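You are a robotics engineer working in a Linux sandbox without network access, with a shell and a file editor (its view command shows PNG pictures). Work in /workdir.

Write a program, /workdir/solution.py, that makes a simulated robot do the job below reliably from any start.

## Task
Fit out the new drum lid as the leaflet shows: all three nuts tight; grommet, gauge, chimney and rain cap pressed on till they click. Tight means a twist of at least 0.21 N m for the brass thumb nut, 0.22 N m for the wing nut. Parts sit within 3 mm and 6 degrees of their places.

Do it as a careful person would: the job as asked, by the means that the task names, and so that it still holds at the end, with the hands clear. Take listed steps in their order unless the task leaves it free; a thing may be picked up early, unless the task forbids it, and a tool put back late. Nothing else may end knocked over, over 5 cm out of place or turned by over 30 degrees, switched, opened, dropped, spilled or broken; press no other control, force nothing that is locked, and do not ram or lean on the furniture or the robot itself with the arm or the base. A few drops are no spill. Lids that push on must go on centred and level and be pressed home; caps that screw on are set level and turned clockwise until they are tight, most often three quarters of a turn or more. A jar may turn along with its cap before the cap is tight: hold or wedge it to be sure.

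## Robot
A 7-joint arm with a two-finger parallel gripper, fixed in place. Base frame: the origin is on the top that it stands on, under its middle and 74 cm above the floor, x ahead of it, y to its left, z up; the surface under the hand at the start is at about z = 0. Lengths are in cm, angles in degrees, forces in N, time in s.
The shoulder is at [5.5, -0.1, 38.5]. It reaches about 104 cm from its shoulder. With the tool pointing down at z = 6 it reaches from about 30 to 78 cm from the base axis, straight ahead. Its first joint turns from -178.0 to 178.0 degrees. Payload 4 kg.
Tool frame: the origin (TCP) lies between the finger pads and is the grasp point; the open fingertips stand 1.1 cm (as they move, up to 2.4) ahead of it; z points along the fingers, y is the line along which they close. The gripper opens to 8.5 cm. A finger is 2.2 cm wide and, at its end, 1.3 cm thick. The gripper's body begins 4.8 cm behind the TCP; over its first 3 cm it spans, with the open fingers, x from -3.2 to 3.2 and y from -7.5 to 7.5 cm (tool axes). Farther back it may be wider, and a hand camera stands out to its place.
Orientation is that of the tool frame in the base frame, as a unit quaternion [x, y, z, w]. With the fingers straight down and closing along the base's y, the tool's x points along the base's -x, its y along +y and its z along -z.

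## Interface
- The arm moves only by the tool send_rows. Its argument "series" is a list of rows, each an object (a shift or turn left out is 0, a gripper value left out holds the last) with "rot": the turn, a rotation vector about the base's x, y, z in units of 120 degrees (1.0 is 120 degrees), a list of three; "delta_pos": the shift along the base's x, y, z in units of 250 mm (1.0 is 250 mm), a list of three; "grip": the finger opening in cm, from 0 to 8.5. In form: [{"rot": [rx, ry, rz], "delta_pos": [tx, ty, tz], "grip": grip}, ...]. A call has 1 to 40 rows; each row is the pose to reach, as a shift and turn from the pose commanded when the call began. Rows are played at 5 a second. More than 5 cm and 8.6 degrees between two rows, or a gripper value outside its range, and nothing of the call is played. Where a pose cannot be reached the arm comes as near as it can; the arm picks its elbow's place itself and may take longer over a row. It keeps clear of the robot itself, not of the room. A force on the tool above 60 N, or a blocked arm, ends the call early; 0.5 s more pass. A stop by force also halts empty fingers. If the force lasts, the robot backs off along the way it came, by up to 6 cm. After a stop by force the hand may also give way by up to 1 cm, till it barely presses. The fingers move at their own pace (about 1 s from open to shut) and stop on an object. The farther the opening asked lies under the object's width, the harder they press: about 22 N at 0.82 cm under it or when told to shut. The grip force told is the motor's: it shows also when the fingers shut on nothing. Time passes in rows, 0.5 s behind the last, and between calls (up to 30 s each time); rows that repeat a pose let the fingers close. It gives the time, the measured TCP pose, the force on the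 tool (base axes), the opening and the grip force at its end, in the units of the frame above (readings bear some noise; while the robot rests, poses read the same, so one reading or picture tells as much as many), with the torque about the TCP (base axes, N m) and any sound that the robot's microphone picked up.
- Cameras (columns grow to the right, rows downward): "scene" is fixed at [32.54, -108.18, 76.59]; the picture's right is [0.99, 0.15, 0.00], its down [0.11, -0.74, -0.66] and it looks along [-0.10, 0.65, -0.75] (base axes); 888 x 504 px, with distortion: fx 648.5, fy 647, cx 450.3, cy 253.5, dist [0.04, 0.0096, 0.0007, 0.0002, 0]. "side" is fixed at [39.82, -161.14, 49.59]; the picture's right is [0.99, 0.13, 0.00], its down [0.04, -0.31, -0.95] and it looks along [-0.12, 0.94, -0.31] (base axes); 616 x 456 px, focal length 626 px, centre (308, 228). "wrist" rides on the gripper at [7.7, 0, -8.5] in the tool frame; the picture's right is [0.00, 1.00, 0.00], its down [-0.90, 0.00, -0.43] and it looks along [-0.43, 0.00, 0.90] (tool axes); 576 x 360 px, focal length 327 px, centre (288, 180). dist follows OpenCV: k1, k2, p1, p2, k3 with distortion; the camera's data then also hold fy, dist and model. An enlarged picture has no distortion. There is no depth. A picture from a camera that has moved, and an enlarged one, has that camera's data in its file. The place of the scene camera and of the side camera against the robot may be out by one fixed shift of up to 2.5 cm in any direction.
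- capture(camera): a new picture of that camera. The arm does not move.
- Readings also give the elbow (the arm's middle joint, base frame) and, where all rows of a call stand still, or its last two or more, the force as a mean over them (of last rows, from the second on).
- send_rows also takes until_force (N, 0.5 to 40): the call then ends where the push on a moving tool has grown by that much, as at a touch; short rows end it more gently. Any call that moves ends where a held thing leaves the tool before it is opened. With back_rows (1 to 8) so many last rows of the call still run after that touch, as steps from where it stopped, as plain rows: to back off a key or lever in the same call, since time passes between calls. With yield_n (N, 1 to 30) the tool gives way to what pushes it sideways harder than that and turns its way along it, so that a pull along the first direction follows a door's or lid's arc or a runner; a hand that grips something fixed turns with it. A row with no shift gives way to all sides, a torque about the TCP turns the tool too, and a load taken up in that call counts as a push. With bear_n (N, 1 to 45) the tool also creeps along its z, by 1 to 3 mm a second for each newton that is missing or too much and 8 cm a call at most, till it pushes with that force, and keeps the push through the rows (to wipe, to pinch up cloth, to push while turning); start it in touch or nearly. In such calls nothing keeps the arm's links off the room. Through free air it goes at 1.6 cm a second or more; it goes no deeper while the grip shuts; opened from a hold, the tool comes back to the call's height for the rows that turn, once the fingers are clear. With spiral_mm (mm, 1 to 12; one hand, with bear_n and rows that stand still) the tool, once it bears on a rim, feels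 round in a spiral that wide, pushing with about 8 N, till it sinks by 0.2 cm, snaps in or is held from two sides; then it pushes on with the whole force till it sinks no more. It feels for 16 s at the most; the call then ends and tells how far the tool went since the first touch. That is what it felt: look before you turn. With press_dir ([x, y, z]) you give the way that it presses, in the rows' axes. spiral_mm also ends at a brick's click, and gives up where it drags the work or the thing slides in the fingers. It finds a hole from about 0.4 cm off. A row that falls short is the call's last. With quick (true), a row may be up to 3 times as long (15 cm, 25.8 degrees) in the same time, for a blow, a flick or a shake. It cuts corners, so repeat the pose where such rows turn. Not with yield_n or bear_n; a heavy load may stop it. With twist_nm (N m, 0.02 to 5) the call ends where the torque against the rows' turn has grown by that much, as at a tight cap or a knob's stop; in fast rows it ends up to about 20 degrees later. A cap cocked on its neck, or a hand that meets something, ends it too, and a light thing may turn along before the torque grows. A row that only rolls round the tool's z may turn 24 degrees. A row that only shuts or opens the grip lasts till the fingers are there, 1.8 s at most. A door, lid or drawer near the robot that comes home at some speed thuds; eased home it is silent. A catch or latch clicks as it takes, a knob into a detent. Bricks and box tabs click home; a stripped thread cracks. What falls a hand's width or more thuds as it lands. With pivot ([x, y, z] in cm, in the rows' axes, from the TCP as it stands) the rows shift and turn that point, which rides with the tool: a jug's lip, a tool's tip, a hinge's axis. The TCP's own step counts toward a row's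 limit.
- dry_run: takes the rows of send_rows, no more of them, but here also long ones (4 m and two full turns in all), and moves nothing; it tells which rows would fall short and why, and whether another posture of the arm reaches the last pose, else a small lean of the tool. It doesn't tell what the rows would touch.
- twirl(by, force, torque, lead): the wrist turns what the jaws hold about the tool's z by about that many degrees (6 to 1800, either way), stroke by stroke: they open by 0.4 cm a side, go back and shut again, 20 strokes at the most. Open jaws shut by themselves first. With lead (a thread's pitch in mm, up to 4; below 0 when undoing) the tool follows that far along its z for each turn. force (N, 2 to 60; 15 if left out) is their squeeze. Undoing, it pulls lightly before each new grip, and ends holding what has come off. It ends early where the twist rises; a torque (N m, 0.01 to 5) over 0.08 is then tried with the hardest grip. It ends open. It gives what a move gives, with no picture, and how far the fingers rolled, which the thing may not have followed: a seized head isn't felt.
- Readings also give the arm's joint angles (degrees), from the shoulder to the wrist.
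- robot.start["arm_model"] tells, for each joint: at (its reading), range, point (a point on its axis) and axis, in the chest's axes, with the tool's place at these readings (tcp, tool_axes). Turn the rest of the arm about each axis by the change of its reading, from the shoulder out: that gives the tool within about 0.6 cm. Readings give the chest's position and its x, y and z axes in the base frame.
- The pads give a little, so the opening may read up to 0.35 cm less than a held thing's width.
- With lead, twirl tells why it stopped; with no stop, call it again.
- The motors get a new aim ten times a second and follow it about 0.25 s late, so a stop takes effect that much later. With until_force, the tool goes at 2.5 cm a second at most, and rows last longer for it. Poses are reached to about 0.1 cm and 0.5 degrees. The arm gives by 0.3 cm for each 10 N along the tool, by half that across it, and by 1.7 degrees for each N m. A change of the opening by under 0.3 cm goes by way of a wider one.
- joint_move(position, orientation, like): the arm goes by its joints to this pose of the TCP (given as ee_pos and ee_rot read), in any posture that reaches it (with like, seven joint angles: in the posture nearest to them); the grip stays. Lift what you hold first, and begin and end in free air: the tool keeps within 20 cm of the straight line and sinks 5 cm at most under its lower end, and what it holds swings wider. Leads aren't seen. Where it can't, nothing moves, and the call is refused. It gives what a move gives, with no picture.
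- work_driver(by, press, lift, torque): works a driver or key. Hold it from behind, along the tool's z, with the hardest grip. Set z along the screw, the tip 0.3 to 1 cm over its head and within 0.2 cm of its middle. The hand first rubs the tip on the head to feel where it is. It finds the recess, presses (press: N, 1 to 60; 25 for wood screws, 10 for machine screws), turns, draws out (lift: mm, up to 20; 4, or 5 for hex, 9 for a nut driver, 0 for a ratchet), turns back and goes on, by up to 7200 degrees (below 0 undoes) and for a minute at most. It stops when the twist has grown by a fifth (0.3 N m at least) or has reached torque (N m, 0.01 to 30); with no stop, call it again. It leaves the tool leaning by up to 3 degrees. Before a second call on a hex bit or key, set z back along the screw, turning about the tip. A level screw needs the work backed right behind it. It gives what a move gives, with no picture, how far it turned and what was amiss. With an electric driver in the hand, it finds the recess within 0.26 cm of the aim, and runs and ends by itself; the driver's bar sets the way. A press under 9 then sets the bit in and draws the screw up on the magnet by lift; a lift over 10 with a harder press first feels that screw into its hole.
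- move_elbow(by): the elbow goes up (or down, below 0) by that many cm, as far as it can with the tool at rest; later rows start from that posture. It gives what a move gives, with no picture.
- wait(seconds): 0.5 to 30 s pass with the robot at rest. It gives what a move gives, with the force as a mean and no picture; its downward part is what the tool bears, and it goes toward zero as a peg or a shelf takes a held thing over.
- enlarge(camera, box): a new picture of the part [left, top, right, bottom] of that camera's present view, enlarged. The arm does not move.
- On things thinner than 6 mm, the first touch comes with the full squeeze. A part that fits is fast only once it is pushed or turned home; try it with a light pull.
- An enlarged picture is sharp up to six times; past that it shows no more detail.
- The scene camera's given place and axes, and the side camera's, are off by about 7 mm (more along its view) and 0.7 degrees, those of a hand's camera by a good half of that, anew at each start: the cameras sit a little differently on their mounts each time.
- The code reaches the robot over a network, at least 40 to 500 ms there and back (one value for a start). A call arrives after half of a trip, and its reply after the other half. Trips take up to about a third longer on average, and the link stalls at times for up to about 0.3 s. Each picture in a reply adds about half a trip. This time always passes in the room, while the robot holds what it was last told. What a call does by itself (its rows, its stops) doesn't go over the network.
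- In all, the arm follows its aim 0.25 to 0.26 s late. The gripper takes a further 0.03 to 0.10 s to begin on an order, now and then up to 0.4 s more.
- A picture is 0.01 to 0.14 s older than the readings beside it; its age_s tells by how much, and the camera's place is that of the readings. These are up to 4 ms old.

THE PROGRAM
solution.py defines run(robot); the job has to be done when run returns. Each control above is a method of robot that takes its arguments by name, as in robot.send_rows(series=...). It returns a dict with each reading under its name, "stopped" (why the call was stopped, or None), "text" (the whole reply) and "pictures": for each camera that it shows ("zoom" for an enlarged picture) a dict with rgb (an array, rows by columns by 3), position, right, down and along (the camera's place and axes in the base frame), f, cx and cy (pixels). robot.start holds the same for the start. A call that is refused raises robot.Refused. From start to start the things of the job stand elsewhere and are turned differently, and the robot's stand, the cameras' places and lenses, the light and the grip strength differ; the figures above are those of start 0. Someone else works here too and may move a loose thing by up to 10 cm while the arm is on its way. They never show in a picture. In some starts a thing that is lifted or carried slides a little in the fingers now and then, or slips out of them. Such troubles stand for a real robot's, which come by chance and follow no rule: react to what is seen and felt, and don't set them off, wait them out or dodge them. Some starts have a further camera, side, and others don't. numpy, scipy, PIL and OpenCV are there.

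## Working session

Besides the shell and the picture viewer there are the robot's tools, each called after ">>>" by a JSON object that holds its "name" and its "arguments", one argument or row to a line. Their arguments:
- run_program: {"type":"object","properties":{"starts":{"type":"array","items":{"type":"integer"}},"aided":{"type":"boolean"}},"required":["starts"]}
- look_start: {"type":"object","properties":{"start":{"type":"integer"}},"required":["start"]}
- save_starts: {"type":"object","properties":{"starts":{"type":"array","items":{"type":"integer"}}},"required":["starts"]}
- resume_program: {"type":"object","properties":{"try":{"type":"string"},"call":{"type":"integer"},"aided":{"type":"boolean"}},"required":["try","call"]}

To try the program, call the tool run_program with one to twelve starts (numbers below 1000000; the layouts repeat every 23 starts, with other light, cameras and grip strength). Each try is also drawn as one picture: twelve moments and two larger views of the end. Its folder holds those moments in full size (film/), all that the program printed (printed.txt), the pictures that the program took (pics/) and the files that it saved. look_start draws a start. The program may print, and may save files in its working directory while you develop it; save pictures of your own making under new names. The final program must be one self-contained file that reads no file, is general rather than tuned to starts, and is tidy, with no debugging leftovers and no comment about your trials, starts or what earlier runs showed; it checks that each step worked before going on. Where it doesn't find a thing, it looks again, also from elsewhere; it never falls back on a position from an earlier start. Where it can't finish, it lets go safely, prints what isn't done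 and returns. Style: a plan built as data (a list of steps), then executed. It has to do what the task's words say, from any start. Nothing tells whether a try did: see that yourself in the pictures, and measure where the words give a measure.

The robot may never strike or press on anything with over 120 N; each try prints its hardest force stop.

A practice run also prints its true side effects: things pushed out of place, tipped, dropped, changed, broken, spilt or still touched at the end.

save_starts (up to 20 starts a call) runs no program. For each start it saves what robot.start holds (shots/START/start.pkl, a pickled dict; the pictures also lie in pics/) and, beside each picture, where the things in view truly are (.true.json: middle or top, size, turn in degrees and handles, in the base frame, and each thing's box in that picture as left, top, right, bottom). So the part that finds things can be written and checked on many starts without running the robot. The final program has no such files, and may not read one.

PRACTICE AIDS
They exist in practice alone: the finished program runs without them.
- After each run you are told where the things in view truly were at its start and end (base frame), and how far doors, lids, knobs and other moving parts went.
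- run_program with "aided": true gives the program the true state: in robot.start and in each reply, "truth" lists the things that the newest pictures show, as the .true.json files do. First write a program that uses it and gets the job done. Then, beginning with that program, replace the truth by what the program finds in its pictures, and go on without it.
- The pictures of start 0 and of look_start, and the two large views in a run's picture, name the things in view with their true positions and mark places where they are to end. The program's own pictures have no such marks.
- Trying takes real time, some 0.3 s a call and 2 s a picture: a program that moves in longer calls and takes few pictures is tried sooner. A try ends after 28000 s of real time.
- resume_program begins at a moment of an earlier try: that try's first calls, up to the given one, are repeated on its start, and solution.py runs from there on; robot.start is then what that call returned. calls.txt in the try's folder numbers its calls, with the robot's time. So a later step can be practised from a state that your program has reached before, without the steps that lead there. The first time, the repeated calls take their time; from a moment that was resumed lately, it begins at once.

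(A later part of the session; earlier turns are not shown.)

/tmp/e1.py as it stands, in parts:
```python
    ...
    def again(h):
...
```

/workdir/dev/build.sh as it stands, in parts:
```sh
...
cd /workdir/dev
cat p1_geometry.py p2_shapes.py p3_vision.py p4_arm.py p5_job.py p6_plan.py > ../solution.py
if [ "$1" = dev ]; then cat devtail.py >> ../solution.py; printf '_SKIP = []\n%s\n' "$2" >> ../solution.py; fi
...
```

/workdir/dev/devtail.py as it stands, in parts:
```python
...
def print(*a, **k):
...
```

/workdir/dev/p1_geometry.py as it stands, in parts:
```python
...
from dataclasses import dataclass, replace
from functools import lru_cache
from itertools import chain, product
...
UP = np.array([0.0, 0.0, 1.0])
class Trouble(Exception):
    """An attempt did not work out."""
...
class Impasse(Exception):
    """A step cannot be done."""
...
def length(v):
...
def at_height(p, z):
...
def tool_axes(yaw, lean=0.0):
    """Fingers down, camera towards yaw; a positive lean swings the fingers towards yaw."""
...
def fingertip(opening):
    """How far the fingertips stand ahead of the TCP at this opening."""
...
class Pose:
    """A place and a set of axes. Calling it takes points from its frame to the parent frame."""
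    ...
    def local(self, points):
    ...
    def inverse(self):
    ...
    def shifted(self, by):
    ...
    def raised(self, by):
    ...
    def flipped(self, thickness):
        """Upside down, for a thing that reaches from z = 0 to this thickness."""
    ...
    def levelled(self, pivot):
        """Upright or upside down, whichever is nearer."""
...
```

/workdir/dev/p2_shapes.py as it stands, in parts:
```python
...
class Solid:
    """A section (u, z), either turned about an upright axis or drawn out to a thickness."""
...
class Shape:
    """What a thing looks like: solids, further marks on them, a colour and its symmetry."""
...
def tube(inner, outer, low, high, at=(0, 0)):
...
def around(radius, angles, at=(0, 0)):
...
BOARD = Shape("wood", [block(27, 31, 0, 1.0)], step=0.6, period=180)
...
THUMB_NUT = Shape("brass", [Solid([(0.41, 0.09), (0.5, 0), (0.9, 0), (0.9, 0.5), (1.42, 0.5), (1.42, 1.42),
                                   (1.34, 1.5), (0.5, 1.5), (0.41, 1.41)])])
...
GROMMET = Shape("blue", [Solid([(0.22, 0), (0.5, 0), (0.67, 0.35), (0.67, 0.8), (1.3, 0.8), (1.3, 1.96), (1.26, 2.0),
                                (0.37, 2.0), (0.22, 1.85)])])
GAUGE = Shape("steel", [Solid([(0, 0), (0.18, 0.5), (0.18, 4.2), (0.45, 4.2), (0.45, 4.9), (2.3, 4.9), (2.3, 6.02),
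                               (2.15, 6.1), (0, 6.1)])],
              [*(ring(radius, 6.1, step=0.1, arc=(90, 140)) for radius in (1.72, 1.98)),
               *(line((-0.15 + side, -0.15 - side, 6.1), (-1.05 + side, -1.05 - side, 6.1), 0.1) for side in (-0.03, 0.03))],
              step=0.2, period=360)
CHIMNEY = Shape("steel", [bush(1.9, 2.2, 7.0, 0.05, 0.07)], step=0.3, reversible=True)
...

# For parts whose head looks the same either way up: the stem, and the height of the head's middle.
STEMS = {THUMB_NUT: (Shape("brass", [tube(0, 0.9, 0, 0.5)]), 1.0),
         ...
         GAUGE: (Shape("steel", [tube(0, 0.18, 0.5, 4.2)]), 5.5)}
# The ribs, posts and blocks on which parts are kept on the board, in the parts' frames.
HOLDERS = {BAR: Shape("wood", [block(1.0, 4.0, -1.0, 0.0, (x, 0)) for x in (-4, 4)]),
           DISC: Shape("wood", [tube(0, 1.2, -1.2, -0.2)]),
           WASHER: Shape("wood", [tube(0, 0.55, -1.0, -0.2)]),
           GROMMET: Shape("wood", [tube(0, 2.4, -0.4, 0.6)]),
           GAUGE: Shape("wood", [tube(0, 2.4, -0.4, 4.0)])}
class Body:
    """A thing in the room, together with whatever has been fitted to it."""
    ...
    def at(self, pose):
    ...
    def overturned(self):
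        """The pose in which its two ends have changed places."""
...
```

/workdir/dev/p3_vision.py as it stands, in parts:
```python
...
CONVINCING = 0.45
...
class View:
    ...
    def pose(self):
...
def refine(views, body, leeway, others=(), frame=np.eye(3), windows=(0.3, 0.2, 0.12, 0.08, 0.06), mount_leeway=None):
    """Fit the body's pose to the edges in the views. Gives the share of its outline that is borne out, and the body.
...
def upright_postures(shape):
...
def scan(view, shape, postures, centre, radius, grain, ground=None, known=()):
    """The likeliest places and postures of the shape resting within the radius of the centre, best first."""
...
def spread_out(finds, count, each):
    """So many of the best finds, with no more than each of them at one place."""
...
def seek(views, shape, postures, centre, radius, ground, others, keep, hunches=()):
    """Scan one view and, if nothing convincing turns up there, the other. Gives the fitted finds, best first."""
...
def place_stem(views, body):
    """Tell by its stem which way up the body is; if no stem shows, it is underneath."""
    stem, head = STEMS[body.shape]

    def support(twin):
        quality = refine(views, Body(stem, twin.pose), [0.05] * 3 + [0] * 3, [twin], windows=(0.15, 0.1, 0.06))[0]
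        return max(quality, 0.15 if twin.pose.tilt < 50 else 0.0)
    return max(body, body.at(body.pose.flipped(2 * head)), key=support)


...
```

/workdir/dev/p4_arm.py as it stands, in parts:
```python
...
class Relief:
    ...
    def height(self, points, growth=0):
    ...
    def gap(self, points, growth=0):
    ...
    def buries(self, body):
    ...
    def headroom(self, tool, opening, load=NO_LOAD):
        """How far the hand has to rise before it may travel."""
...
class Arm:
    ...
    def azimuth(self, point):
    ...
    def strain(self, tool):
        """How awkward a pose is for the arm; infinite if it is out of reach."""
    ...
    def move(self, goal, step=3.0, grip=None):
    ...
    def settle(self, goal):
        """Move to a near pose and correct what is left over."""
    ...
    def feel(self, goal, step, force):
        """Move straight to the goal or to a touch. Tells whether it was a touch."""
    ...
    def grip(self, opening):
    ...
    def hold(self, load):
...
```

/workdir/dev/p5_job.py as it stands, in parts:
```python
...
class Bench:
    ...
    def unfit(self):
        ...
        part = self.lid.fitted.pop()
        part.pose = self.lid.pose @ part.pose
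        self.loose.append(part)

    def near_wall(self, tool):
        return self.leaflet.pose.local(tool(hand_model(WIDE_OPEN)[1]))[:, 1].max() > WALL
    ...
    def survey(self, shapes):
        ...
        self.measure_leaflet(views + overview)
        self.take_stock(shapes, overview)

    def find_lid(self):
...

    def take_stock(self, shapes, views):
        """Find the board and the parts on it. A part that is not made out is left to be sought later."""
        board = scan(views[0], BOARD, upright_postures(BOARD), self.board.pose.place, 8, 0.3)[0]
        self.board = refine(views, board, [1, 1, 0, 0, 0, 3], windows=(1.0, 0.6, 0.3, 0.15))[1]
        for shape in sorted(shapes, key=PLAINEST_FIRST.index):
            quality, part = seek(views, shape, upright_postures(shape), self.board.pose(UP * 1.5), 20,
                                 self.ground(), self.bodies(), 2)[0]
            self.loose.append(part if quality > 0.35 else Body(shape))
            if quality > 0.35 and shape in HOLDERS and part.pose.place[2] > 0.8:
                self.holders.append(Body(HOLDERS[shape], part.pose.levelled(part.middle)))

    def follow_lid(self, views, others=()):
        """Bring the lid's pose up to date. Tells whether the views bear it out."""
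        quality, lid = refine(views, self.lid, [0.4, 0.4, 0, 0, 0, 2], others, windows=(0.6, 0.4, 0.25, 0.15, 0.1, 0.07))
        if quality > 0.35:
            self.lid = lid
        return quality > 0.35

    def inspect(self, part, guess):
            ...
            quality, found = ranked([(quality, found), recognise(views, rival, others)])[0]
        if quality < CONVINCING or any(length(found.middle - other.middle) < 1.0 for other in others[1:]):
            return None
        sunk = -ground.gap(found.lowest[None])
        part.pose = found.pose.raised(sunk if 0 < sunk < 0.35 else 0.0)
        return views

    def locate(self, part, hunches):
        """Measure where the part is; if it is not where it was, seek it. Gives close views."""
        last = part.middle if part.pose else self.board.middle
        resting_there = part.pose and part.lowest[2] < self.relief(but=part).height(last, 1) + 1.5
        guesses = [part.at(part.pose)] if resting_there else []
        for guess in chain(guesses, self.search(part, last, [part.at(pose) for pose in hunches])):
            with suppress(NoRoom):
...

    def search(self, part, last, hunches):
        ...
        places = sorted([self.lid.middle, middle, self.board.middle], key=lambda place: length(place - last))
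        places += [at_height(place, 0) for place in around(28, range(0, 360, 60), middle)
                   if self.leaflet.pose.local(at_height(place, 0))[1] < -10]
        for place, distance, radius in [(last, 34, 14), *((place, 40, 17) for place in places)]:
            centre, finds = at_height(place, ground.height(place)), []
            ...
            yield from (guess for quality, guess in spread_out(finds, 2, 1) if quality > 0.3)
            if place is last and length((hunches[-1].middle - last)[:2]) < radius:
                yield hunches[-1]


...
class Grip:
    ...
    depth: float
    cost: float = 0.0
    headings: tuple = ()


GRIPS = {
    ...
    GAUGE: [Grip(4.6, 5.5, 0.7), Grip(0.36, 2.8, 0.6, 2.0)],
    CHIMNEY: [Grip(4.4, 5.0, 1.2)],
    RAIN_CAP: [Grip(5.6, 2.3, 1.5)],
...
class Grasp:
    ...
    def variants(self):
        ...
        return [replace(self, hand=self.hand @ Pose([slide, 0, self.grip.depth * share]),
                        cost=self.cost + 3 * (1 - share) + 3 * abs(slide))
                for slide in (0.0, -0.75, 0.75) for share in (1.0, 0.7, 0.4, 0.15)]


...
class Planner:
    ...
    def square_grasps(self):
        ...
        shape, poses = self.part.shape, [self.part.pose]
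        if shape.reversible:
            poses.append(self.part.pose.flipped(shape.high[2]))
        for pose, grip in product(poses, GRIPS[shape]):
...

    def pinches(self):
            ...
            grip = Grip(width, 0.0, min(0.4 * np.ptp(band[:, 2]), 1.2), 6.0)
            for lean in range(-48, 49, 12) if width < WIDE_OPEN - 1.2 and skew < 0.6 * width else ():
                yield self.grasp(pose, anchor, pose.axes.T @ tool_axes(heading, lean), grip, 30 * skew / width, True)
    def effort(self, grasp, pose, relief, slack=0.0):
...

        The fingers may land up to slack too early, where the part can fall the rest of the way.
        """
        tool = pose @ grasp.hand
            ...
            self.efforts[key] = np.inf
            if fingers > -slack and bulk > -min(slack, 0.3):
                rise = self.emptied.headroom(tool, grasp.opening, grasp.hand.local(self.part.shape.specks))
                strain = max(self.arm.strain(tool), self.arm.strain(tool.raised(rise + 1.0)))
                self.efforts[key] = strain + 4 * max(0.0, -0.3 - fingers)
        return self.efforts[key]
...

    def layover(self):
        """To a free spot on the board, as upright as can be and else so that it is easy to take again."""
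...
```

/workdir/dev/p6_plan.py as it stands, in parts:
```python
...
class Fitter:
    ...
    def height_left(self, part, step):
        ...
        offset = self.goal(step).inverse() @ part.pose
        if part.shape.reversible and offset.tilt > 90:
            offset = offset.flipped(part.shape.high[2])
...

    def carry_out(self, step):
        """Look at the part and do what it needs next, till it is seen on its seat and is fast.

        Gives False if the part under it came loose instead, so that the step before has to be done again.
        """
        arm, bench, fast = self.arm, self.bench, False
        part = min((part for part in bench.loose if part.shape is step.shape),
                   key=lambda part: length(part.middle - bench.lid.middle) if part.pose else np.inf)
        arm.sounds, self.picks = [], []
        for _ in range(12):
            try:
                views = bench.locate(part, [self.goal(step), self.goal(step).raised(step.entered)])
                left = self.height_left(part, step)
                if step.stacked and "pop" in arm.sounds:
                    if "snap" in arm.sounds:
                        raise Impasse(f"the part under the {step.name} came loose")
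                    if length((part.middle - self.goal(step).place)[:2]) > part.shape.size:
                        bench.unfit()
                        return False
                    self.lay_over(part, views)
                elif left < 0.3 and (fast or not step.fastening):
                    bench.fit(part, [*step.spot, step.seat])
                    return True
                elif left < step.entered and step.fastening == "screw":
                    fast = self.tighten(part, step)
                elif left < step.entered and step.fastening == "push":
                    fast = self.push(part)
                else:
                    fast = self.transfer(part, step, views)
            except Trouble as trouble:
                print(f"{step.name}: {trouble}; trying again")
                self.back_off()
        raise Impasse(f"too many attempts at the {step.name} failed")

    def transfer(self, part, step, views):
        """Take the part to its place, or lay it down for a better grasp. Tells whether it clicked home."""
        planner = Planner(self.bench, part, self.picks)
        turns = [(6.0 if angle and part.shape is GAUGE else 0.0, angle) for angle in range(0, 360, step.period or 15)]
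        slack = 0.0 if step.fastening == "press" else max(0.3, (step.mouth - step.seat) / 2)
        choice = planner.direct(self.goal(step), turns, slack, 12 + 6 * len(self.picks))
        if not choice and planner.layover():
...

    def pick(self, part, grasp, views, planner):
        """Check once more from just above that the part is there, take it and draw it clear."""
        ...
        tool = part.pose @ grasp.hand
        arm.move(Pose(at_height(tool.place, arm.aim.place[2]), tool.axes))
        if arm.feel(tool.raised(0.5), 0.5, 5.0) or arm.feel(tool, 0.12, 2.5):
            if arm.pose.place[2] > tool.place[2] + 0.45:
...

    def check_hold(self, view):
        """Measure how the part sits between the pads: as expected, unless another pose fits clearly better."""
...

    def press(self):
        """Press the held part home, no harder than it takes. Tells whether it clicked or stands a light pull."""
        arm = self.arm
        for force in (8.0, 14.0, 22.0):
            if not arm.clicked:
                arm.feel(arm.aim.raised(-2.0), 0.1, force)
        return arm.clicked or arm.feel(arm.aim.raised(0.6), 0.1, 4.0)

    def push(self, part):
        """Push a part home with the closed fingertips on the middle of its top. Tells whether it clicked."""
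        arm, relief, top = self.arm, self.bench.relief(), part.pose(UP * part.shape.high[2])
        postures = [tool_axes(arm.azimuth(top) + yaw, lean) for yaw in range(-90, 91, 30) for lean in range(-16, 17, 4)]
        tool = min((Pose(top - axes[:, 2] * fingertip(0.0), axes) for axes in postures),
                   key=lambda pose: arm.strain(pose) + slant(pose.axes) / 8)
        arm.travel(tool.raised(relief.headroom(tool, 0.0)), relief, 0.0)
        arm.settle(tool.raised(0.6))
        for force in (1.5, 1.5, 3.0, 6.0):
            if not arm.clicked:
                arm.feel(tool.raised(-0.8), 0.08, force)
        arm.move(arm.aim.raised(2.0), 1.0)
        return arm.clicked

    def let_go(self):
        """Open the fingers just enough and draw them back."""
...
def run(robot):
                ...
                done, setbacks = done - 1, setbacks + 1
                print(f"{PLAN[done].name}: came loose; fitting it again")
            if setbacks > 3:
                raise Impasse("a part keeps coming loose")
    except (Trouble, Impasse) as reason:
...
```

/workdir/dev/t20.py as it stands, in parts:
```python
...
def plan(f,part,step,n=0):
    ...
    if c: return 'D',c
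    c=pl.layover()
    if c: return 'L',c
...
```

```bash
cd /workdir/dev; export OMP_NUM_THREADS=1; python3 - <<'E'
from sub import *
cut('p2_shapes.py','# For parts whose head','# The ribs','''# For parts whose head looks the same either way up: the stem, the height of the head's middle,
# and how much of a stem's outline the head's own markings may feign.
STEMS = {THUMB_NUT: (Shape("brass", [tube(0, 0.9, 0, 0.5)]), 1.0, 0.15),
         GROMMET: (Shape("blue", [Solid([(0, 0), (0.5, 0), (0.67, 0.35), (0.67, 0.8), (0, 0.8)])]), 1.4, 0.15),
         GAUGE: (Shape("steel", [tube(0, 0.18, 0.5, 4.2)]), 5.5, 0.38)}
''')
sub('p3_vision.py',[('stem, head = STEMS','stem, head, feigned = STEMS'),('max(quality, 0.15 if','max(quality, feigned if')])
sub('p5_job.py',[
('''        self.take_stock(shapes, overview)
''','''        self.take_stock(shapes, overview)
'''),
('''        sunk = -ground.gap(found.lowest[None])
        part.pose = found.pose.raised(sunk if 0 < sunk < 0.35 else 0.0)
        return views
''','''        if shape.reversible and found.pose.axes[:, 2] @ guess.pose.axes[:, 2] < 0:
            found.pose = found.overturned()
        skin = found.skin()
        sunk = (ground.height(skin) - skin[:, 2])[skin[:, 2] < found.lowest[2] + 0.1]
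        part.pose = found.pose.raised(sunk[sunk < 0.35].max(initial=0.0))
        return views
'''),
('''        if quality < CONVINCING or any(length(found.middle - other.middle) < 1.0 for other in others[1:]):
            return None
''','''        taken = any(length(found.middle - other.middle) < 1.0 for other in others[1:])
        if quality < CONVINCING or taken or ground.buries(found):
            return None
'''),
('''        places += [at_height(place, 0) for place in around(28, range(0, 360, 60), middle)
                   if self.leaflet.pose.local(at_height(place, 0))[1] < -10]
''','''        outskirts = self.leaflet.pose.local([at_height(place, 0) for place in around(28, range(0, 360, 45), middle)])
        outskirts[:, 1] = np.minimum(outskirts[:, 1], -10.0)
        places += sorted(self.leaflet.pose(outskirts), key=lambda place: length(place - last))
'''),
('''            if place is last and length((hunches[-1].middle - last)[:2]) < radius:''','''            if place is last and hunches and length((hunches[-1].middle - last)[:2]) < radius:'''),
('''        part.pose = self.lid.pose @ part.pose
        self.loose.append(part)
''','''        part.pose = self.lid.pose @ part.pose
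        self.loose.append(part)
        return part
'''),
# grasps
('''    cost: float
    pinch: bool
''','''    cost: float
    pinch: bool
    shallow: bool = False
'''),
('''                        cost=self.cost + 3 * (1 - share) + 3 * abs(slide))
                for slide in (0.0, -0.75, 0.75) for share in (1.0, 0.7, 0.4, 0.15)]''',
'''                        cost=self.cost + 3 * (1 - share) + 3 * abs(slide) + 25 * (self.pinch and bite < 0.2),
                        shallow=share < 1 and bite < 0.3)
                for slide in (0.0, -0.75, 0.75) for share in (1.0, 0.7, 0.4, 0.15)
                for bite in [self.grip.depth * share]]'''),
('''        if shape.reversible:
            poses.append(self.part.pose.flipped(shape.high[2]))''','''        if self.part.reversible:
            poses.append(self.part.overturned())'''),
('range(-48, 49, 12) if width','range(-48, 49, 8) if width'),
('''        The fingers may land up to slack too early, where the part can fall the rest of the way.
''','''        The fingers may land up to slack too early, where the part can fall the rest of the way,
        and as a last resort a little earlier still.
'''),
('if fingers > -slack and bulk','if fingers > -slack - 0.3 and bulk'),
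('strain + 4 * max(0.0, -0.3 - fingers)','strain + 4 * max(0.0, -0.3 - fingers) + 120 * (fingers < -slack)'),
('''    CHIMNEY: [Grip(4.4, 5.0, 1.2)],''','''    CHIMNEY: [Grip(4.4, 5.0, 1.2), Grip(4.4, 2.5, 1.2, 4.0)],'''),
])
cut('p5_job.py','    def take_stock','    def follow_lid','''    def take_stock(self, shapes, views):
        """Find the board and the parts on it, with a closer look for any part that is not plain to see."""
        board = scan(views[0], BOARD, upright_postures(BOARD), self.board.pose.place, 8, 0.3)[0]
        self.board = refine(views, board, [1, 1, 0, 0, 0, 3], windows=(1.0, 0.6, 0.3, 0.15))[1]
        for shape in sorted(shapes, key=PLAINEST_FIRST.index):
            finds = seek(views, shape, upright_postures(shape), self.board.pose(UP * 1.5), 20,
                         self.ground(), self.bodies(), 5)
            quality, part = finds[0]
            if quality < CONVINCING:
                part = Body(shape)
                with suppress(Impasse):
                    self.locate(part, [guess for _, guess in spread_out(finds, 3, 1)])
            self.loose.append(part)
            if part.pose and shape in HOLDERS and part.pose.place[2] > 0.8 and part.pose.tilt < 10:
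                self.holders.append(Body(HOLDERS[shape], part.pose.levelled(part.middle)))

''')
sub('p5_job.py',[
('''    def locate(self, part, hunches):
        """Measure where the part is; if it is not where it was, seek it. Gives close views."""
        last = part.middle if part.pose else self.board.middle
        resting_there = part.pose and part.lowest[2] < self.relief(but=part).height(last, 1) + 1.5
        guesses = [part.at(part.pose)] if resting_there else []
''','''    def locate(self, part, guesses=(), hunches=()):
        """Measure where the part is; if it is not where it was, seek it. Gives close views."""
        last = part.middle if part.pose else self.board.middle
        if part.pose and part.lowest[2] < self.relief(but=part).height(last, 1) + 1.5:
            guesses = [part.at(part.pose)]
'''),
])
sub('p6_plan.py',[
('if part.shape.reversible and offset.tilt > 90','if part.reversible and offset.tilt > 90'),
])
cut('p6_plan.py','    def carry_out','    def pick','''    def carry_out(self, step):
        """Look at the part and do what it needs next, till it is seen on its seat and is fast.

        Gives False if something is wrong with the part under it, so that the step before has to be done again.
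        """
        arm, bench, tight, pushes = self.arm, self.bench, False, 0
        part = min((part for part in bench.loose if part.shape is step.shape),
                   key=lambda part: length(part.middle - bench.lid.middle) if part.pose else np.inf)
        arm.clicks, self.picks = 0, []
        for _ in range(12):
            try:
                views = bench.locate(part, hunches=[self.goal(step), self.goal(step).raised(step.entered)])
                left = self.height_left(part, step)
                if left < 0.3 and (tight if step.fastening == "screw" else arm.clicked or not step.fastening):
                    bench.fit(part, [*step.spot, step.seat])
                    return True
                if step.stacked and (arm.clicks < 0 or pushes == 2):
                    if length((part.middle - self.goal(step).place)[:2]) > part.shape.size:
                        self.take_back(overturned=arm.clicks == 0)
                        return False
                    self.lay_over(part, views)
                elif left < step.entered and step.fastening == "screw":
                    tight = self.tighten(part, step)
                elif left < step.entered and step.fastening == "push":
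                    self.push(part)
                    pushes += left < 0.3
                else:
                    self.transfer(part, step, views)
            except Trouble as trouble:
                print(f"{step.name}: {trouble}; trying again")
                self.back_off()
        raise Impasse(f"too many attempts at the {step.name} failed")

    def take_back(self, overturned):
        """The part fitted last has to be fitted again. Its ends may look alike, though only one takes the next part."""
        part = self.bench.unfit()
        if overturned:
            part.pose, part.reversible = part.overturned(), False

    def transfer(self, part, step, views):
        """Take the part to its place, or lay it down for a better grasp."""
        planner = Planner(self.bench, part, self.picks)
        turns = [(6.0 if angle and part.shape is GAUGE else 0.0, angle) for angle in range(0, 360, step.period or 15)]
        slack = 0.0 if step.fastening == "press" else max(0.3, (step.mouth - step.seat) / 2)
        choice = planner.direct(self.goal(step), turns, slack, 12 + 6 * len(self.picks))
        if not choice and planner.layover:
            self.lay_over(part, views, planner)
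            return
        grasp, target = self.require(choice or planner.direct(self.goal(step), turns, slack, np.inf))
        self.pick(part, grasp, views, planner)
        self.insert(step, self.goal(step).inverse() @ target, planner.emptied)
        if step.fastening == "press":
            self.press()
        self.let_go()
        if step.fastening == "push":
            part.pose = target.raised(0.2)

    def lay_over(self, part, views, planner=None):
        """Put the part down on a free spot of the board, as upright as can be."""
        planner = planner or Planner(self.bench, part, self.picks)
        grasp, target = self.require(planner.layover)
        self.pick(part, grasp, views, planner)
        self.set_down(target @ grasp.hand)

    @staticmethod
    def require(choice):
        if not choice:
            raise Impasse("a part lies where the hand cannot take it")
        return choice

''')
cut('p6_plan.py','''        arm.move(Pose(at_height(tool.place, arm.aim.place[2]), tool.axes))
''','    def check_hold','''        self.reach_down(tool, grasp)
        self.picks[-1] = arm.pose
        arm.grip(0.0)
        if abs(arm.opening - grasp.grip.width) > (0.35 * grasp.grip.width if grasp.pinch else 0.45):
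            arm.grip(grasp.opening)
            raise Trouble("the fingers missed the part")
        held = grasp.hand.inverse().shifted(tool.local(self.picks[-1].place) * [-1, 0, -1])
        self.held = part, held
        arm.hold(held(part.shape.specks))
        self.draw_clear(arm.aim.raised(planner.emptied.headroom(arm.aim, grasp.opening, arm.load)))

    def reach_down(self, tool, grasp):
        """Lower the open fingers round the part. For a shallow grasp they feel for the surface under it."""
        arm, advance = self.arm, fingertip(grasp.grip.width) - fingertip(grasp.opening)
        lowest = tool.raised(-0.3 - advance) if grasp.shallow else tool
        arm.move(Pose(at_height(tool.place, arm.aim.place[2]), tool.axes))
        if arm.feel(tool.raised(0.5), 0.5, 5.0) or arm.feel(lowest, 0.12, 2.5):
            if arm.pose.place[2] > tool.place[2] + 0.45:
                raise Trouble("the fingers met something on the way down")
            arm.move(arm.aim.raised(0.03 - advance * tool.axes[2, 2]))
        elif grasp.shallow:
            arm.move(tool)

    def draw_clear(self, clear):
        """Lift the held part; if it clings, ease it from side to side."""
        arm = self.arm
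        for side in (0.5, -0.5, None):
            if not arm.feel(clear, 0.5, 8.0):
                return
            if side:
                start = arm.aim
                arm.feel(start @ Pose([0, side, 0]), 0.1, 4.0)
                arm.move(start)
        self.let_go()
        raise Trouble("the part is stuck")

''')
cut('p6_plan.py','    def press','    def let_go','''    def press(self):
        """Press the held part home, no harder than it takes. Failing a click, it has to stand a light pull."""
        arm = self.arm
        for force in (8.0, 14.0, 22.0):
            if not arm.clicked:
                arm.feel(arm.aim.raised(-2.0), 0.1, force)
        if not arm.clicked and arm.feel(arm.aim.raised(0.6), 0.1, 6.0):
            arm.clicks = 1

    def push(self, part):
        """Push a part home with the closed fingertips on the middle of its top."""
        arm, relief, top = self.arm, self.bench.relief(), part.pose(UP * part.shape.high[2])
        postures = [tool_axes(arm.azimuth(top) + yaw, lean) for yaw in range(-90, 91, 30) for lean in range(-16, 17, 4)]
        tool = min((Pose(top - axes[:, 2] * fingertip(0.0), axes) for axes in postures),
                   key=lambda pose: arm.strain(pose) + slant(pose.axes) / 8)
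        arm.travel(tool.raised(relief.headroom(tool, 0.0)), relief, 0.0)
        arm.settle(tool.raised(0.6))
        for force in (1.5, 1.5, 3.0, 6.0, 10.0):
            if not arm.clicked:
                arm.feel(tool.raised(-0.8), 0.08, force)
        arm.move(arm.aim.raised(2.0), 1.0)

''')
sub('p6_plan.py',[('''print(f"{PLAN[done].name}: came loose; fitting it again")''','''print(f"{PLAN[done].name}: does not sit right; fitting it again")'''),
('raise Impasse("a part keeps coming loose")','raise Impasse("a part will not sit right")')])
sub('p5_job.py',[('    def layover(self):','    @cached_property\n    def layover(self):')])
sub('p1_geometry.py',[('import lru_cache','import cached_property, lru_cache')])
sub('t20.py',[('pl.layover()','pl.layover')])
E
./build.sh dev ""; grep -n 'sounds' p*.py devtail.py
```

```text
1785 ../solution.py
```

```bash
cd /workdir/dev; ls -la; wc -l p*.py; cat build.sh
```

```text
total 6328
drwxr-xr-x 3 agent agent    4096 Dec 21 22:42 .
drwxr-xr-x 7 agent agent    4096 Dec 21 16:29 ..
drwxr-xr-x 4 agent agent    4096 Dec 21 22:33 bak
-rwxr-xr-x 1 agent agent     373 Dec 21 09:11 build.sh
-rw-r--r-- 1 agent agent     517 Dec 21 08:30 data.py
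-rw-r--r-- 1 agent agent    6725 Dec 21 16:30 devtail.py
-rw-r--r-- 1 agent agent   34426 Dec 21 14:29 landings.pkl
-rw-r--r-- 1 agent agent    3092 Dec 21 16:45 lib.py
-rw-r--r-- 1 agent agent    1799 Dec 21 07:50 meas.py
-rw-r--r-- 1 agent agent    2288 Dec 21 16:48 mock.py
-rw-r--r-- 1 agent agent     533 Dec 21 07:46 mont.py
-rw-r--r-- 1 agent agent    4252 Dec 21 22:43 p1_geometry.py
-rw-r--r-- 1 agent agent   11939 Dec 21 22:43 p2_shapes.py
-rw-r--r-- 1 agent agent   19700 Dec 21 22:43 p3_vision.py
-rw-r--r-- 1 agent agent   11453 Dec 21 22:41 p4_arm.py
-rw-r--r-- 1 agent agent   20766 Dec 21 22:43 p5_job.py
-rw-r--r-- 1 agent agent   16657 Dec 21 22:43 p6_plan.py
-rw-r--r-- 1 agent agent 6153640 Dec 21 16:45 pairs.pkl
-rwxr-xr-x 1 agent agent    1298 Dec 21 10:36 rawx.sh
-rw-r--r-- 1 agent agent    1261 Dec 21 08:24 rec.py
-rwxr-xr-x 1 agent agent     318 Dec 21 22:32 sec.sh
-rw-r--r-- 1 agent agent     305 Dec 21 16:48 sub.py
-rw-r--r-- 1 agent agent     842 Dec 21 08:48 t1.py
-rw-r--r-- 1 agent agent     382 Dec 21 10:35 t10.py
-rw-r--r-- 1 agent agent    1311 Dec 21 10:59 t11.py
-rw-r--r-- 1 agent agent     770 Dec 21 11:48 t12.py
-rw-r--r-- 1 agent agent    1087 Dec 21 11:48 t13.py
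-rw-r--r-- 1 agent agent     757 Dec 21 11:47 t14.py
-rw-r--r-- 1 agent agent    1729 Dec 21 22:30 t15.py
-rw-r--r-- 1 agent agent     831 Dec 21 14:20 t16.py
-rw-r--r-- 1 agent agent     708 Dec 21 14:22 t17.py
-rw-r--r-- 1 agent agent     574 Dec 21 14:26 t18.py
-rw-r--r-- 1 agent agent    2135 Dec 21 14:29 t19.py
-rw-r--r-- 1 agent agent    2439 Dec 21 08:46 t2.py
-rw-r--r-- 1 agent agent    2506 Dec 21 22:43 t20.py
-rw-r--r-- 1 agent agent     889 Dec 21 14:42 t21.py
-rw-r--r-- 1 agent agent    1924 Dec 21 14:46 t22.py
-rw-r--r-- 1 agent agent     858 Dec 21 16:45 t23.py
-rw-r--r-- 1 agent agent    1169 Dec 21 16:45 t24.py
-rw-r--r-- 1 agent agent     712 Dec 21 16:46 t25.py
-rw-r--r-- 1 agent agent    1929 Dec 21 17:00 t26.py
-rw-r--r-- 1 agent agent     966 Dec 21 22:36 t27.py
-rw-r--r-- 1 agent agent     499 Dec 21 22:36 t28.py
-rw-r--r-- 1 agent agent     835 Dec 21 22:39 t29.py
-rw-r--r-- 1 agent agent    1638 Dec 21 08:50 t3.py
-rw-r--r-- 1 agent agent     868 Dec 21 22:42 t30.py
-rw-r--r-- 1 agent agent    1012 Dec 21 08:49 t4.py
-rw-r--r-- 1 agent agent     479 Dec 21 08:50 t5.py
-rw-r--r-- 1 agent agent    1093 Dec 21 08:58 t6.py
-rw-r--r-- 1 agent agent     737 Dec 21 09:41 t7.py
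-rw-r--r-- 1 agent agent    1143 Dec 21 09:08 t8.py
-rw-r--r-- 1 agent agent     247 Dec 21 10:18 t9.py
-rw-r--r-- 1 agent agent    1611 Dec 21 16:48 x_overturn.py
  146 p1_geometry.py
  218 p2_shapes.py
  362 p3_vision.py
  232 p4_arm.py
  384 p5_job.py
  335 p6_plan.py
 1677 total
#!/bin/bash
# usage: build.sh final | build.sh dev "extra python"
cd /workdir/dev
cat p1_geometry.py p2_shapes.py p3_vision.py p4_arm.py p5_job.py p6_plan.py > ../solution.py
if [ "$1" = dev ]; then cat devtail.py >> ../solution.py; printf '_SKIP = []\n%s\n' "$2" >> ../solution.py; fi
python3 -c "import ast;ast.parse(open('../solution.py').read())"; wc -l ../solution.py
```

```bash
cd /workdir/dev; cat p1_geometry.py p2_shapes.py
```

```text
"""Fit out a drum lid: find each part with the hand camera, carry it to its place and fasten it.

Lengths are in cm, angles in degrees, forces in N and torques in N m.
"""
import math
from contextlib import suppress
from dataclasses import dataclass, replace
from functools import cached_property, lru_cache
from itertools import chain, product

import cv2
import numpy as np
from scipy import ndimage
from scipy.spatial.transform import Rotation

UP = np.array([0.0, 0.0, 1.0])


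class Trouble(Exception):
    """An attempt did not work out."""


class NoRoom(Trouble):
    """The hand camera cannot be brought to see a spot."""


class Impasse(Exception):
    """A step cannot be done."""


# ------------------------------------------------------------------ geometry

def length(v):
    return np.linalg.norm(v, axis=-1)


def unit(v):
    return v / np.maximum(length(v), 1e-9)[..., None]


def turn(rotvec):
    return Rotation.from_rotvec(rotvec, degrees=True).as_matrix()


def spin(angle):
    c, s = math.cos(math.radians(angle)), math.sin(math.radians(angle))
    return np.array([[c, -s, 0], [s, c, 0], [0, 0, 1]])


def pitch(angle):
    c, s = math.cos(math.radians(angle)), math.sin(math.radians(angle))
    return np.array([[c, 0, s], [0, 1, 0], [-s, 0, c]])


def rotvec_of(matrix):
    return Rotation.from_matrix(matrix).as_rotvec(degrees=True)


def angle_between(a, b):
    return float(np.degrees(np.arccos(np.clip(unit(a) @ unit(b), -1, 1))))


def swing(a, b):
    """The shortest turn that takes direction a to direction b, as a rotation vector."""
    return unit(np.cross(a, b)) * angle_between(a, b)


def wrap(angle, period=360.0):
    return (angle + period / 2) % period - period / 2


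def bearing(v):
    return float(np.degrees(np.arctan2(v[1], v[0])))


def at_height(p, z):
    return np.array([p[0], p[1], z], float)


def tool_axes(yaw, lean=0.0):
    """Fingers down, camera towards yaw; a positive lean swings the fingers towards yaw."""
    return spin(yaw) @ pitch(-lean) @ np.diag([1.0, -1.0, -1.0])


def fingertip(opening):
    """How far the fingertips stand ahead of the TCP at this opening."""
    return np.sqrt(5.7 ** 2 - (opening / 2 - 0.6) ** 2) - 3.3


class Pose:
    """A place and a set of axes. Calling it takes points from its frame to the parent frame."""

    def __init__(self, place=(0, 0, 0), axes=np.eye(3)):
        self.place, self.axes = np.array(place, float), np.array(axes, float)

    def __call__(self, points):
        return np.asarray(points, float) @ self.axes.T + self.place

    def __matmul__(self, other):
        return Pose(self(other.place), self.axes @ other.axes)

    def local(self, points):
        return (np.asarray(points, float) - self.place) @ self.axes

    def inverse(self):
        return Pose(-self.place @ self.axes, self.axes.T)

    def shifted(self, by):
        return Pose(self.place + by, self.axes)

    def raised(self, by):
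        return self.shifted(UP * by)

    def turned(self, rotvec, pivot):
        rotation = turn(rotvec)
        return Pose(pivot + rotation @ (self.place - pivot), rotation @ self.axes)

    def spun(self, angle):
        return self @ Pose(axes=spin(angle))

    def flipped(self, thickness):
        """Upside down, for a thing that reaches from z = 0 to this thickness."""
        return self @ Pose(UP * thickness, turn([180, 0, 0]))

    def levelled(self, pivot):
        """Upright or upside down, whichever is nearer."""
        return self.turned(swing(self.axes[:, 2], np.copysign(UP, self.axes[2, 2])), pivot)

    def blended(self, other, share):
        return Pose(self.place + share * (other.place - self.place),
                    turn(share * rotvec_of(other.axes @ self.axes.T)) @ self.axes)

    def towards(self, goal, step):
        """Poses on the straight way to the goal, no more than step cm and 8 degrees apart."""
        count = int(max(length(goal.place - self.place) / step, length(rotvec_of(goal.axes @ self.axes.T)) / 8)) + 1
        return [self.blended(goal, k / count) for k in range(1, count + 1)]

    @property
    def tilt(self):
        return angle_between(self.axes[:, 2], UP)

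    @property
    def yaw(self):
        return bearing(self.levelled(self.place).axes[:, 0])


# ------------------------------------------------------------------ shapes

def line(a, b, step):
    """Points along a straight edge, each followed by the edge's direction."""
    a, b = np.array(a, float), np.array(b, float)
    count = max(1, int(round(length(b - a) / step)))
    points = a + (b - a) * ((np.arange(count) + 0.5) / count)[:, None]
    return np.hstack([points, np.tile(unit(b - a), (count, 1))])


def ring(radius, z, at=(0, 0), step=0.15, arc=(0, 360)):
    """Points along a level circle, each followed by the circle's direction."""
    first, last = np.radians(arc)
    count = max(6, int((last - first) * radius / step))
    angle = first + (last - first) * (np.arange(count) + 0.5) / count
    c, s, zero = np.cos(angle), np.sin(angle), np.zeros(count)
    return np.stack([at[0] + radius * c, at[1] + radius * s, zero + z, -s, c, zero], axis=1)


class Solid:
    """A section (u, z), either turned about an upright axis or drawn out to a thickness."""
    CELL = 0.025

    def __init__(self, section, at=(0, 0), thickness=None, angle=0.0):
        self.section, self.thickness = np.array(section, float), thickness
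        self.frame = Pose([*at, 0], spin(angle))
        self.sides = list(zip(self.section, np.roll(self.section, -1, axis=0)))
        self.corner = self.section.min(axis=0) - 4 * self.CELL
        cells = np.round((self.section - self.corner) / self.CELL).astype(np.int32)
        filled = cv2.fillPoly(np.zeros(cells.max(axis=0)[::-1] + 5, np.uint8), [cells], 1)
        self.core = cv2.erode(filled, np.ones((5, 5), np.uint8)) > 0

    def contains(self, points):
        x, y, z = np.moveaxis(self.frame.local(points), -1, 0)
        u = np.hypot(x, y) if self.thickness is None else x
        row, column = (np.clip((v - low) / self.CELL + 0.5, 0, size - 1).astype(int)
                       for v, low, size in zip((z, u), self.corner[::-1], self.core.shape))
        inside = self.core[row, column]
        return inside if self.thickness is None else inside & (abs(y) < self.thickness / 2 - 0.04)

    def skin(self, step):
        """Points all over the surface."""
        outline = np.vstack([line([a[0], 0, a[1]], [b[0], 0, b[1]], step)[:, :3] for a, b in self.sides])
        outline = np.vstack([outline, np.insert(self.section, 1, 0, axis=1)])
        if self.thickness is None:
            return self.frame(np.vstack([ring(u, z, step=step)[:, :3] for u, _, z in outline]))
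        across = np.linspace(-0.5, 0.5, int(self.thickness / step) + 2) * self.thickness
        return self.frame(np.vstack([outline + [0, y, 0] for y in across]))

    def creases(self, step):
        """The sharp edges."""
        if self.thickness is None:
            return [ring(u, z, self.frame.place, step) for u, z in self.section if u > 0]
        half = self.thickness / 2
        ends = [([a[0], y, a[1]], [b[0], y, b[1]]) for a, b in self.sides for y in (-half, half)]
        ends += [([u, -half, z], [u, half, z]) for u, z in self.section]
        return [line(*self.frame(pair), step) for pair in ends]

    def limbs(self, eye, step):
        """The lines along which a turned wall curves out of sight."""
        if self.thickness is not None:
            return []
        eye, found = self.frame.local(eye), []
        for (r0, z0), (r1, z1) in self.sides:
            if z1 - z0 > 0.25:
                cosine = (r0 + (r1 - r0) / (z1 - z0) * (eye[2] - z0)) / (length(eye[:2]) + 1e-9)
                for sign in (-1, 1) if abs(cosine) < 0.95 else ():
                    angle = np.arctan2(eye[1], eye[0]) + sign * np.arccos(cosine)
                    c, s = np.cos(angle), np.sin(angle)
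                    found.append(line(*self.frame([[r0 * c, r0 * s, z0], [r1 * c, r1 * s, z1]]), step))
        return found


class Shape:
    """What a thing looks like: solids, further marks on them, a colour and its symmetry."""

    def __init__(self, colour, solids, marks=(), smooth=(), step=0.15, period=0, reversible=False):
        self.colour, self.step, self.period, self.reversible = colour, step, period, reversible
        self.sharp, self.solids = list(solids), [*solids, *smooth]
        self.edges = np.vstack([*marks, *(edge for solid in solids for edge in solid.creases(step))])
        self.skin = np.vstack([solid.skin(0.2) for solid in self.solids])
        self.low, self.high = self.skin.min(axis=0), self.skin.max(axis=0)
        self.middle, self.size = (self.low + self.high) / 2, float(max(self.high - self.low))
        self.specks = self.skin[np.random.default_rng(0).integers(len(self.skin), size=200)]

    def hides(self, points, eye):
        """Which of the points lie behind this shape as seen from the eye."""
        towards = unit(eye - points) + 1e-9
        crossings = np.stack([(self.low - points) / towards, (self.high - points) / towards])
        enter = np.maximum(crossings.min(axis=0).max(axis=1), 0.0)
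        leave = crossings.max(axis=0).min(axis=1)
        hidden, near = np.zeros(len(points), bool), leave > enter + 0.05
        steps = enter[near, None] + (leave - enter)[near, None] * np.linspace(0, 1, 40)
        trail = points[near, None] + steps[..., None] * towards[near, None]
        for solid in self.solids if near.any() else ():
            hidden[near] |= solid.contains(trail).any(axis=1)
        return hidden

    def outline(self, eye):
        return np.vstack([self.edges, *(limb for solid in self.sharp for limb in solid.limbs(eye, self.step))])


def tube(inner, outer, low, high, at=(0, 0)):
    return Solid([(inner, low), (outer, low), (outer, high), (inner, high)], at)


def bush(bore, radius, height, lead_in, bevel):
    """A ring standing on z = 0, with its bore's and its outer edges broken."""
    return Solid([(bore, lead_in), (bore + lead_in, 0), (radius - bevel, 0), (radius, bevel), (radius, height - bevel),
                  (radius - bevel, height), (bore + lead_in, height), (bore, height - lead_in)])


def block(width, depth, low, high, at=(0, 0)):
    return Solid([(-width / 2, low), (width / 2, low), (width / 2, high), (-width / 2, high)], at, depth)


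def around(radius, angles, at=(0, 0)):
    return [(at[0] + radius * np.cos(a), at[1] + radius * np.sin(a)) for a in np.radians(angles)]


LID_TOP = 4.5
LONG_STUDS, SHORT_STUD = [(-5.8, 0.0), (5.8, 0.0)], (0.0, -8.3)
GAUGE_HOLE, COLLAR = (6.0, 7.6), (-5.8, 7.6)
DRUM_HEAD = Solid([(0, 0), (16, 0), (15.64, 2.68), (14.3, LID_TOP), (0, LID_TOP)])
LEAFLET_CORNERS = [(-21, -9.6, 0), (21, -9.6, 0), (21, 3.8, 26.5), (-21, 3.8, 26.5)]
WING = [(0.6, 0.3), (1.1, 0.45), (1.9, 1.55), (1.68, 2.2), (1.1, 2.2), (0.6, 1.2)]

LID = Shape("black", [], period=360,
            marks=[ring(15.64, 2.68, step=1.0),
                   *(ring(radius, 5.93, COLLAR, step=0.3) for radius in (2.25, 2.65)),
                   *(ring(0.7, LID_TOP, at) for at in [GAUGE_HOLE, *around(2.3, [45, 135, 225, 315], SHORT_STUD)]),
                   *(ring(0.3, 9.9, at, step=0.1) for at in LONG_STUDS), ring(0.22, 6.9, SHORT_STUD, step=0.1)],
            smooth=[DRUM_HEAD, tube(2.25, 2.65, LID_TOP, 5.93, COLLAR), tube(0, 0.3, LID_TOP, 6.9, SHORT_STUD),
                    *(tube(0, 0.4, LID_TOP, 9.9, at) for at in LONG_STUDS)])
LID_BLANK = Shape("black", [DRUM_HEAD], step=1.0)
LEAFLET = Shape("print", [], period=360,
                marks=[line(a, b, 1.0) for a, b in zip(LEAFLET_CORNERS, np.roll(LEAFLET_CORNERS, 1, axis=0))],
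                smooth=[Solid([(-9.6, 0), (9.6, 0), (3.8, 26.5)], thickness=42, angle=90)])
BOARD = Shape("wood", [block(27, 31, 0, 1.0)], step=0.6, period=180)
SPACER = Shape("steel", [bush(0.45, 0.9, 2.4, 0.1, 0.06)], reversible=True)
BAR = Shape("brown", [block(15.6, 2.6, 0, 1.6)], [ring(0.52, z, at) for at in LONG_STUDS for z in (0, 1.6)],
            step=0.3, period=180, reversible=True)
THUMB_NUT = Shape("brass", [Solid([(0.41, 0.09), (0.5, 0), (0.9, 0), (0.9, 0.5), (1.42, 0.5), (1.42, 1.42),
                                   (1.34, 1.5), (0.5, 1.5), (0.41, 1.41)])])
TAB = Shape("steel", [Solid([(2.2, 0.3), (3.5, 0.3), (3.5, 1.3), (2.2, 1.3)], thickness=0.3, angle=-45)], step=0.1)
DISC = Shape("steel", [tube(0.36, 3.7, 0, 0.3), *TAB.solids],
             [ring(0.75, z, at) for at in around(2.3, [0, 90, 180, 270]) for z in (0, 0.3)], step=0.2, period=360)
WASHER = Shape("copper", [bush(0.35, 1.1, 0.4, 0.06, 0.05)], reversible=True)
WING_NUT = Shape("steel", [bush(0.31, 0.73, 1.2, 0.06, 0.04),
                           *(Solid(WING, thickness=0.37, angle=angle) for angle in (0, 180))], period=180)
GROMMET = Shape("blue", [Solid([(0.22, 0), (0.5, 0), (0.67, 0.35), (0.67, 0.8), (1.3, 0.8), (1.3, 1.96), (1.26, 2.0),
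                                (0.37, 2.0), (0.22, 1.85)])])
GAUGE = Shape("steel", [Solid([(0, 0), (0.18, 0.5), (0.18, 4.2), (0.45, 4.2), (0.45, 4.9), (2.3, 4.9), (2.3, 6.02),
                               (2.15, 6.1), (0, 6.1)])],
              [*(ring(radius, 6.1, step=0.1, arc=(90, 140)) for radius in (1.72, 1.98)),
               *(line((-0.15 + side, -0.15 - side, 6.1), (-1.05 + side, -1.05 - side, 6.1), 0.1) for side in (-0.03, 0.03))],
              step=0.2, period=360)
CHIMNEY = Shape("steel", [bush(1.9, 2.2, 7.0, 0.05, 0.07)], step=0.3, reversible=True)
RAIN_CAP = Shape("red", [Solid([(2.25, 0), (2.65, 0), (2.65, 1.5), (1.83, 1.5)]),
                         Solid([(0, 2.7), (2.8, 2.7), (2.8, 3.0), (0, 4.0)])], step=0.2)

# For parts whose head looks the same either way up: the stem, the height of the head's middle,
# and how much of a stem's outline the head's own markings may feign.
STEMS = {THUMB_NUT: (Shape("brass", [tube(0, 0.9, 0, 0.5)]), 1.0, 0.15),
         GROMMET: (Shape("blue", [Solid([(0, 0), (0.5, 0), (0.67, 0.35), (0.67, 0.8), (0, 0.8)])]), 1.4, 0.15),
         GAUGE: (Shape("steel", [tube(0, 0.18, 0.5, 4.2)]), 5.5, 0.38)}
# The ribs, posts and blocks on which parts are kept on the board, in the parts' frames.
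HOLDERS = {BAR: Shape("wood", [block(1.0, 4.0, -1.0, 0.0, (x, 0)) for x in (-4, 4)]),
           DISC: Shape("wood", [tube(0, 1.2, -1.2, -0.2)]),
           WASHER: Shape("wood", [tube(0, 0.55, -1.0, -0.2)]),
           GROMMET: Shape("wood", [tube(0, 2.4, -0.4, 0.6)]),
           GAUGE: Shape("wood", [tube(0, 2.4, -0.4, 4.0)])}


class Body:
    """A thing in the room, together with whatever has been fitted to it."""

    def __init__(self, shape, pose=None):
        self.shape, self.pose, self.fitted, self.reversible = shape, pose, [], shape.reversible

    def at(self, pose):
        twin = Body(self.shape, pose)
        twin.fitted = self.fitted
        return twin

    def pieces(self):
        return [(self.shape, self.pose), *((part.shape, self.pose @ part.pose) for part in self.fitted)]

    @property
    def middle(self):
        return self.pose(self.shape.middle)

    @property
    def lowest(self):
        skin = self.skin()
        return skin[skin[:, 2].argmin()]

    def overturned(self):
        """The pose in which its two ends have changed places."""
        return self.pose.flipped(self.shape.high[2])

    def skin(self):
        return np.vstack([pose(shape.skin) for shape, pose in self.pieces()])

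    def outline(self, eye, others=()):
        """The edge points that can be seen from the eye, and the edges' directions there."""
        edges = [(shape.outline(pose.local(eye)), pose) for shape, pose in self.pieces()]
        points = np.vstack([pose(edge[:, :3]) for edge, pose in edges])
        directions = np.vstack([edge[:, 3:] @ pose.axes.T for edge, pose in edges])
        sight = unit(self.middle - eye)
        for body in (self, *others):
            for shape, pose in body.pieces():
                if length(np.cross(pose(shape.middle) - eye, sight)) < 0.8 * (shape.size + self.shape.size):
                    seen = ~shape.hides(pose.local(points), pose.local(eye))
                    points, directions = points[seen], directions[seen]
        return points, directions
```

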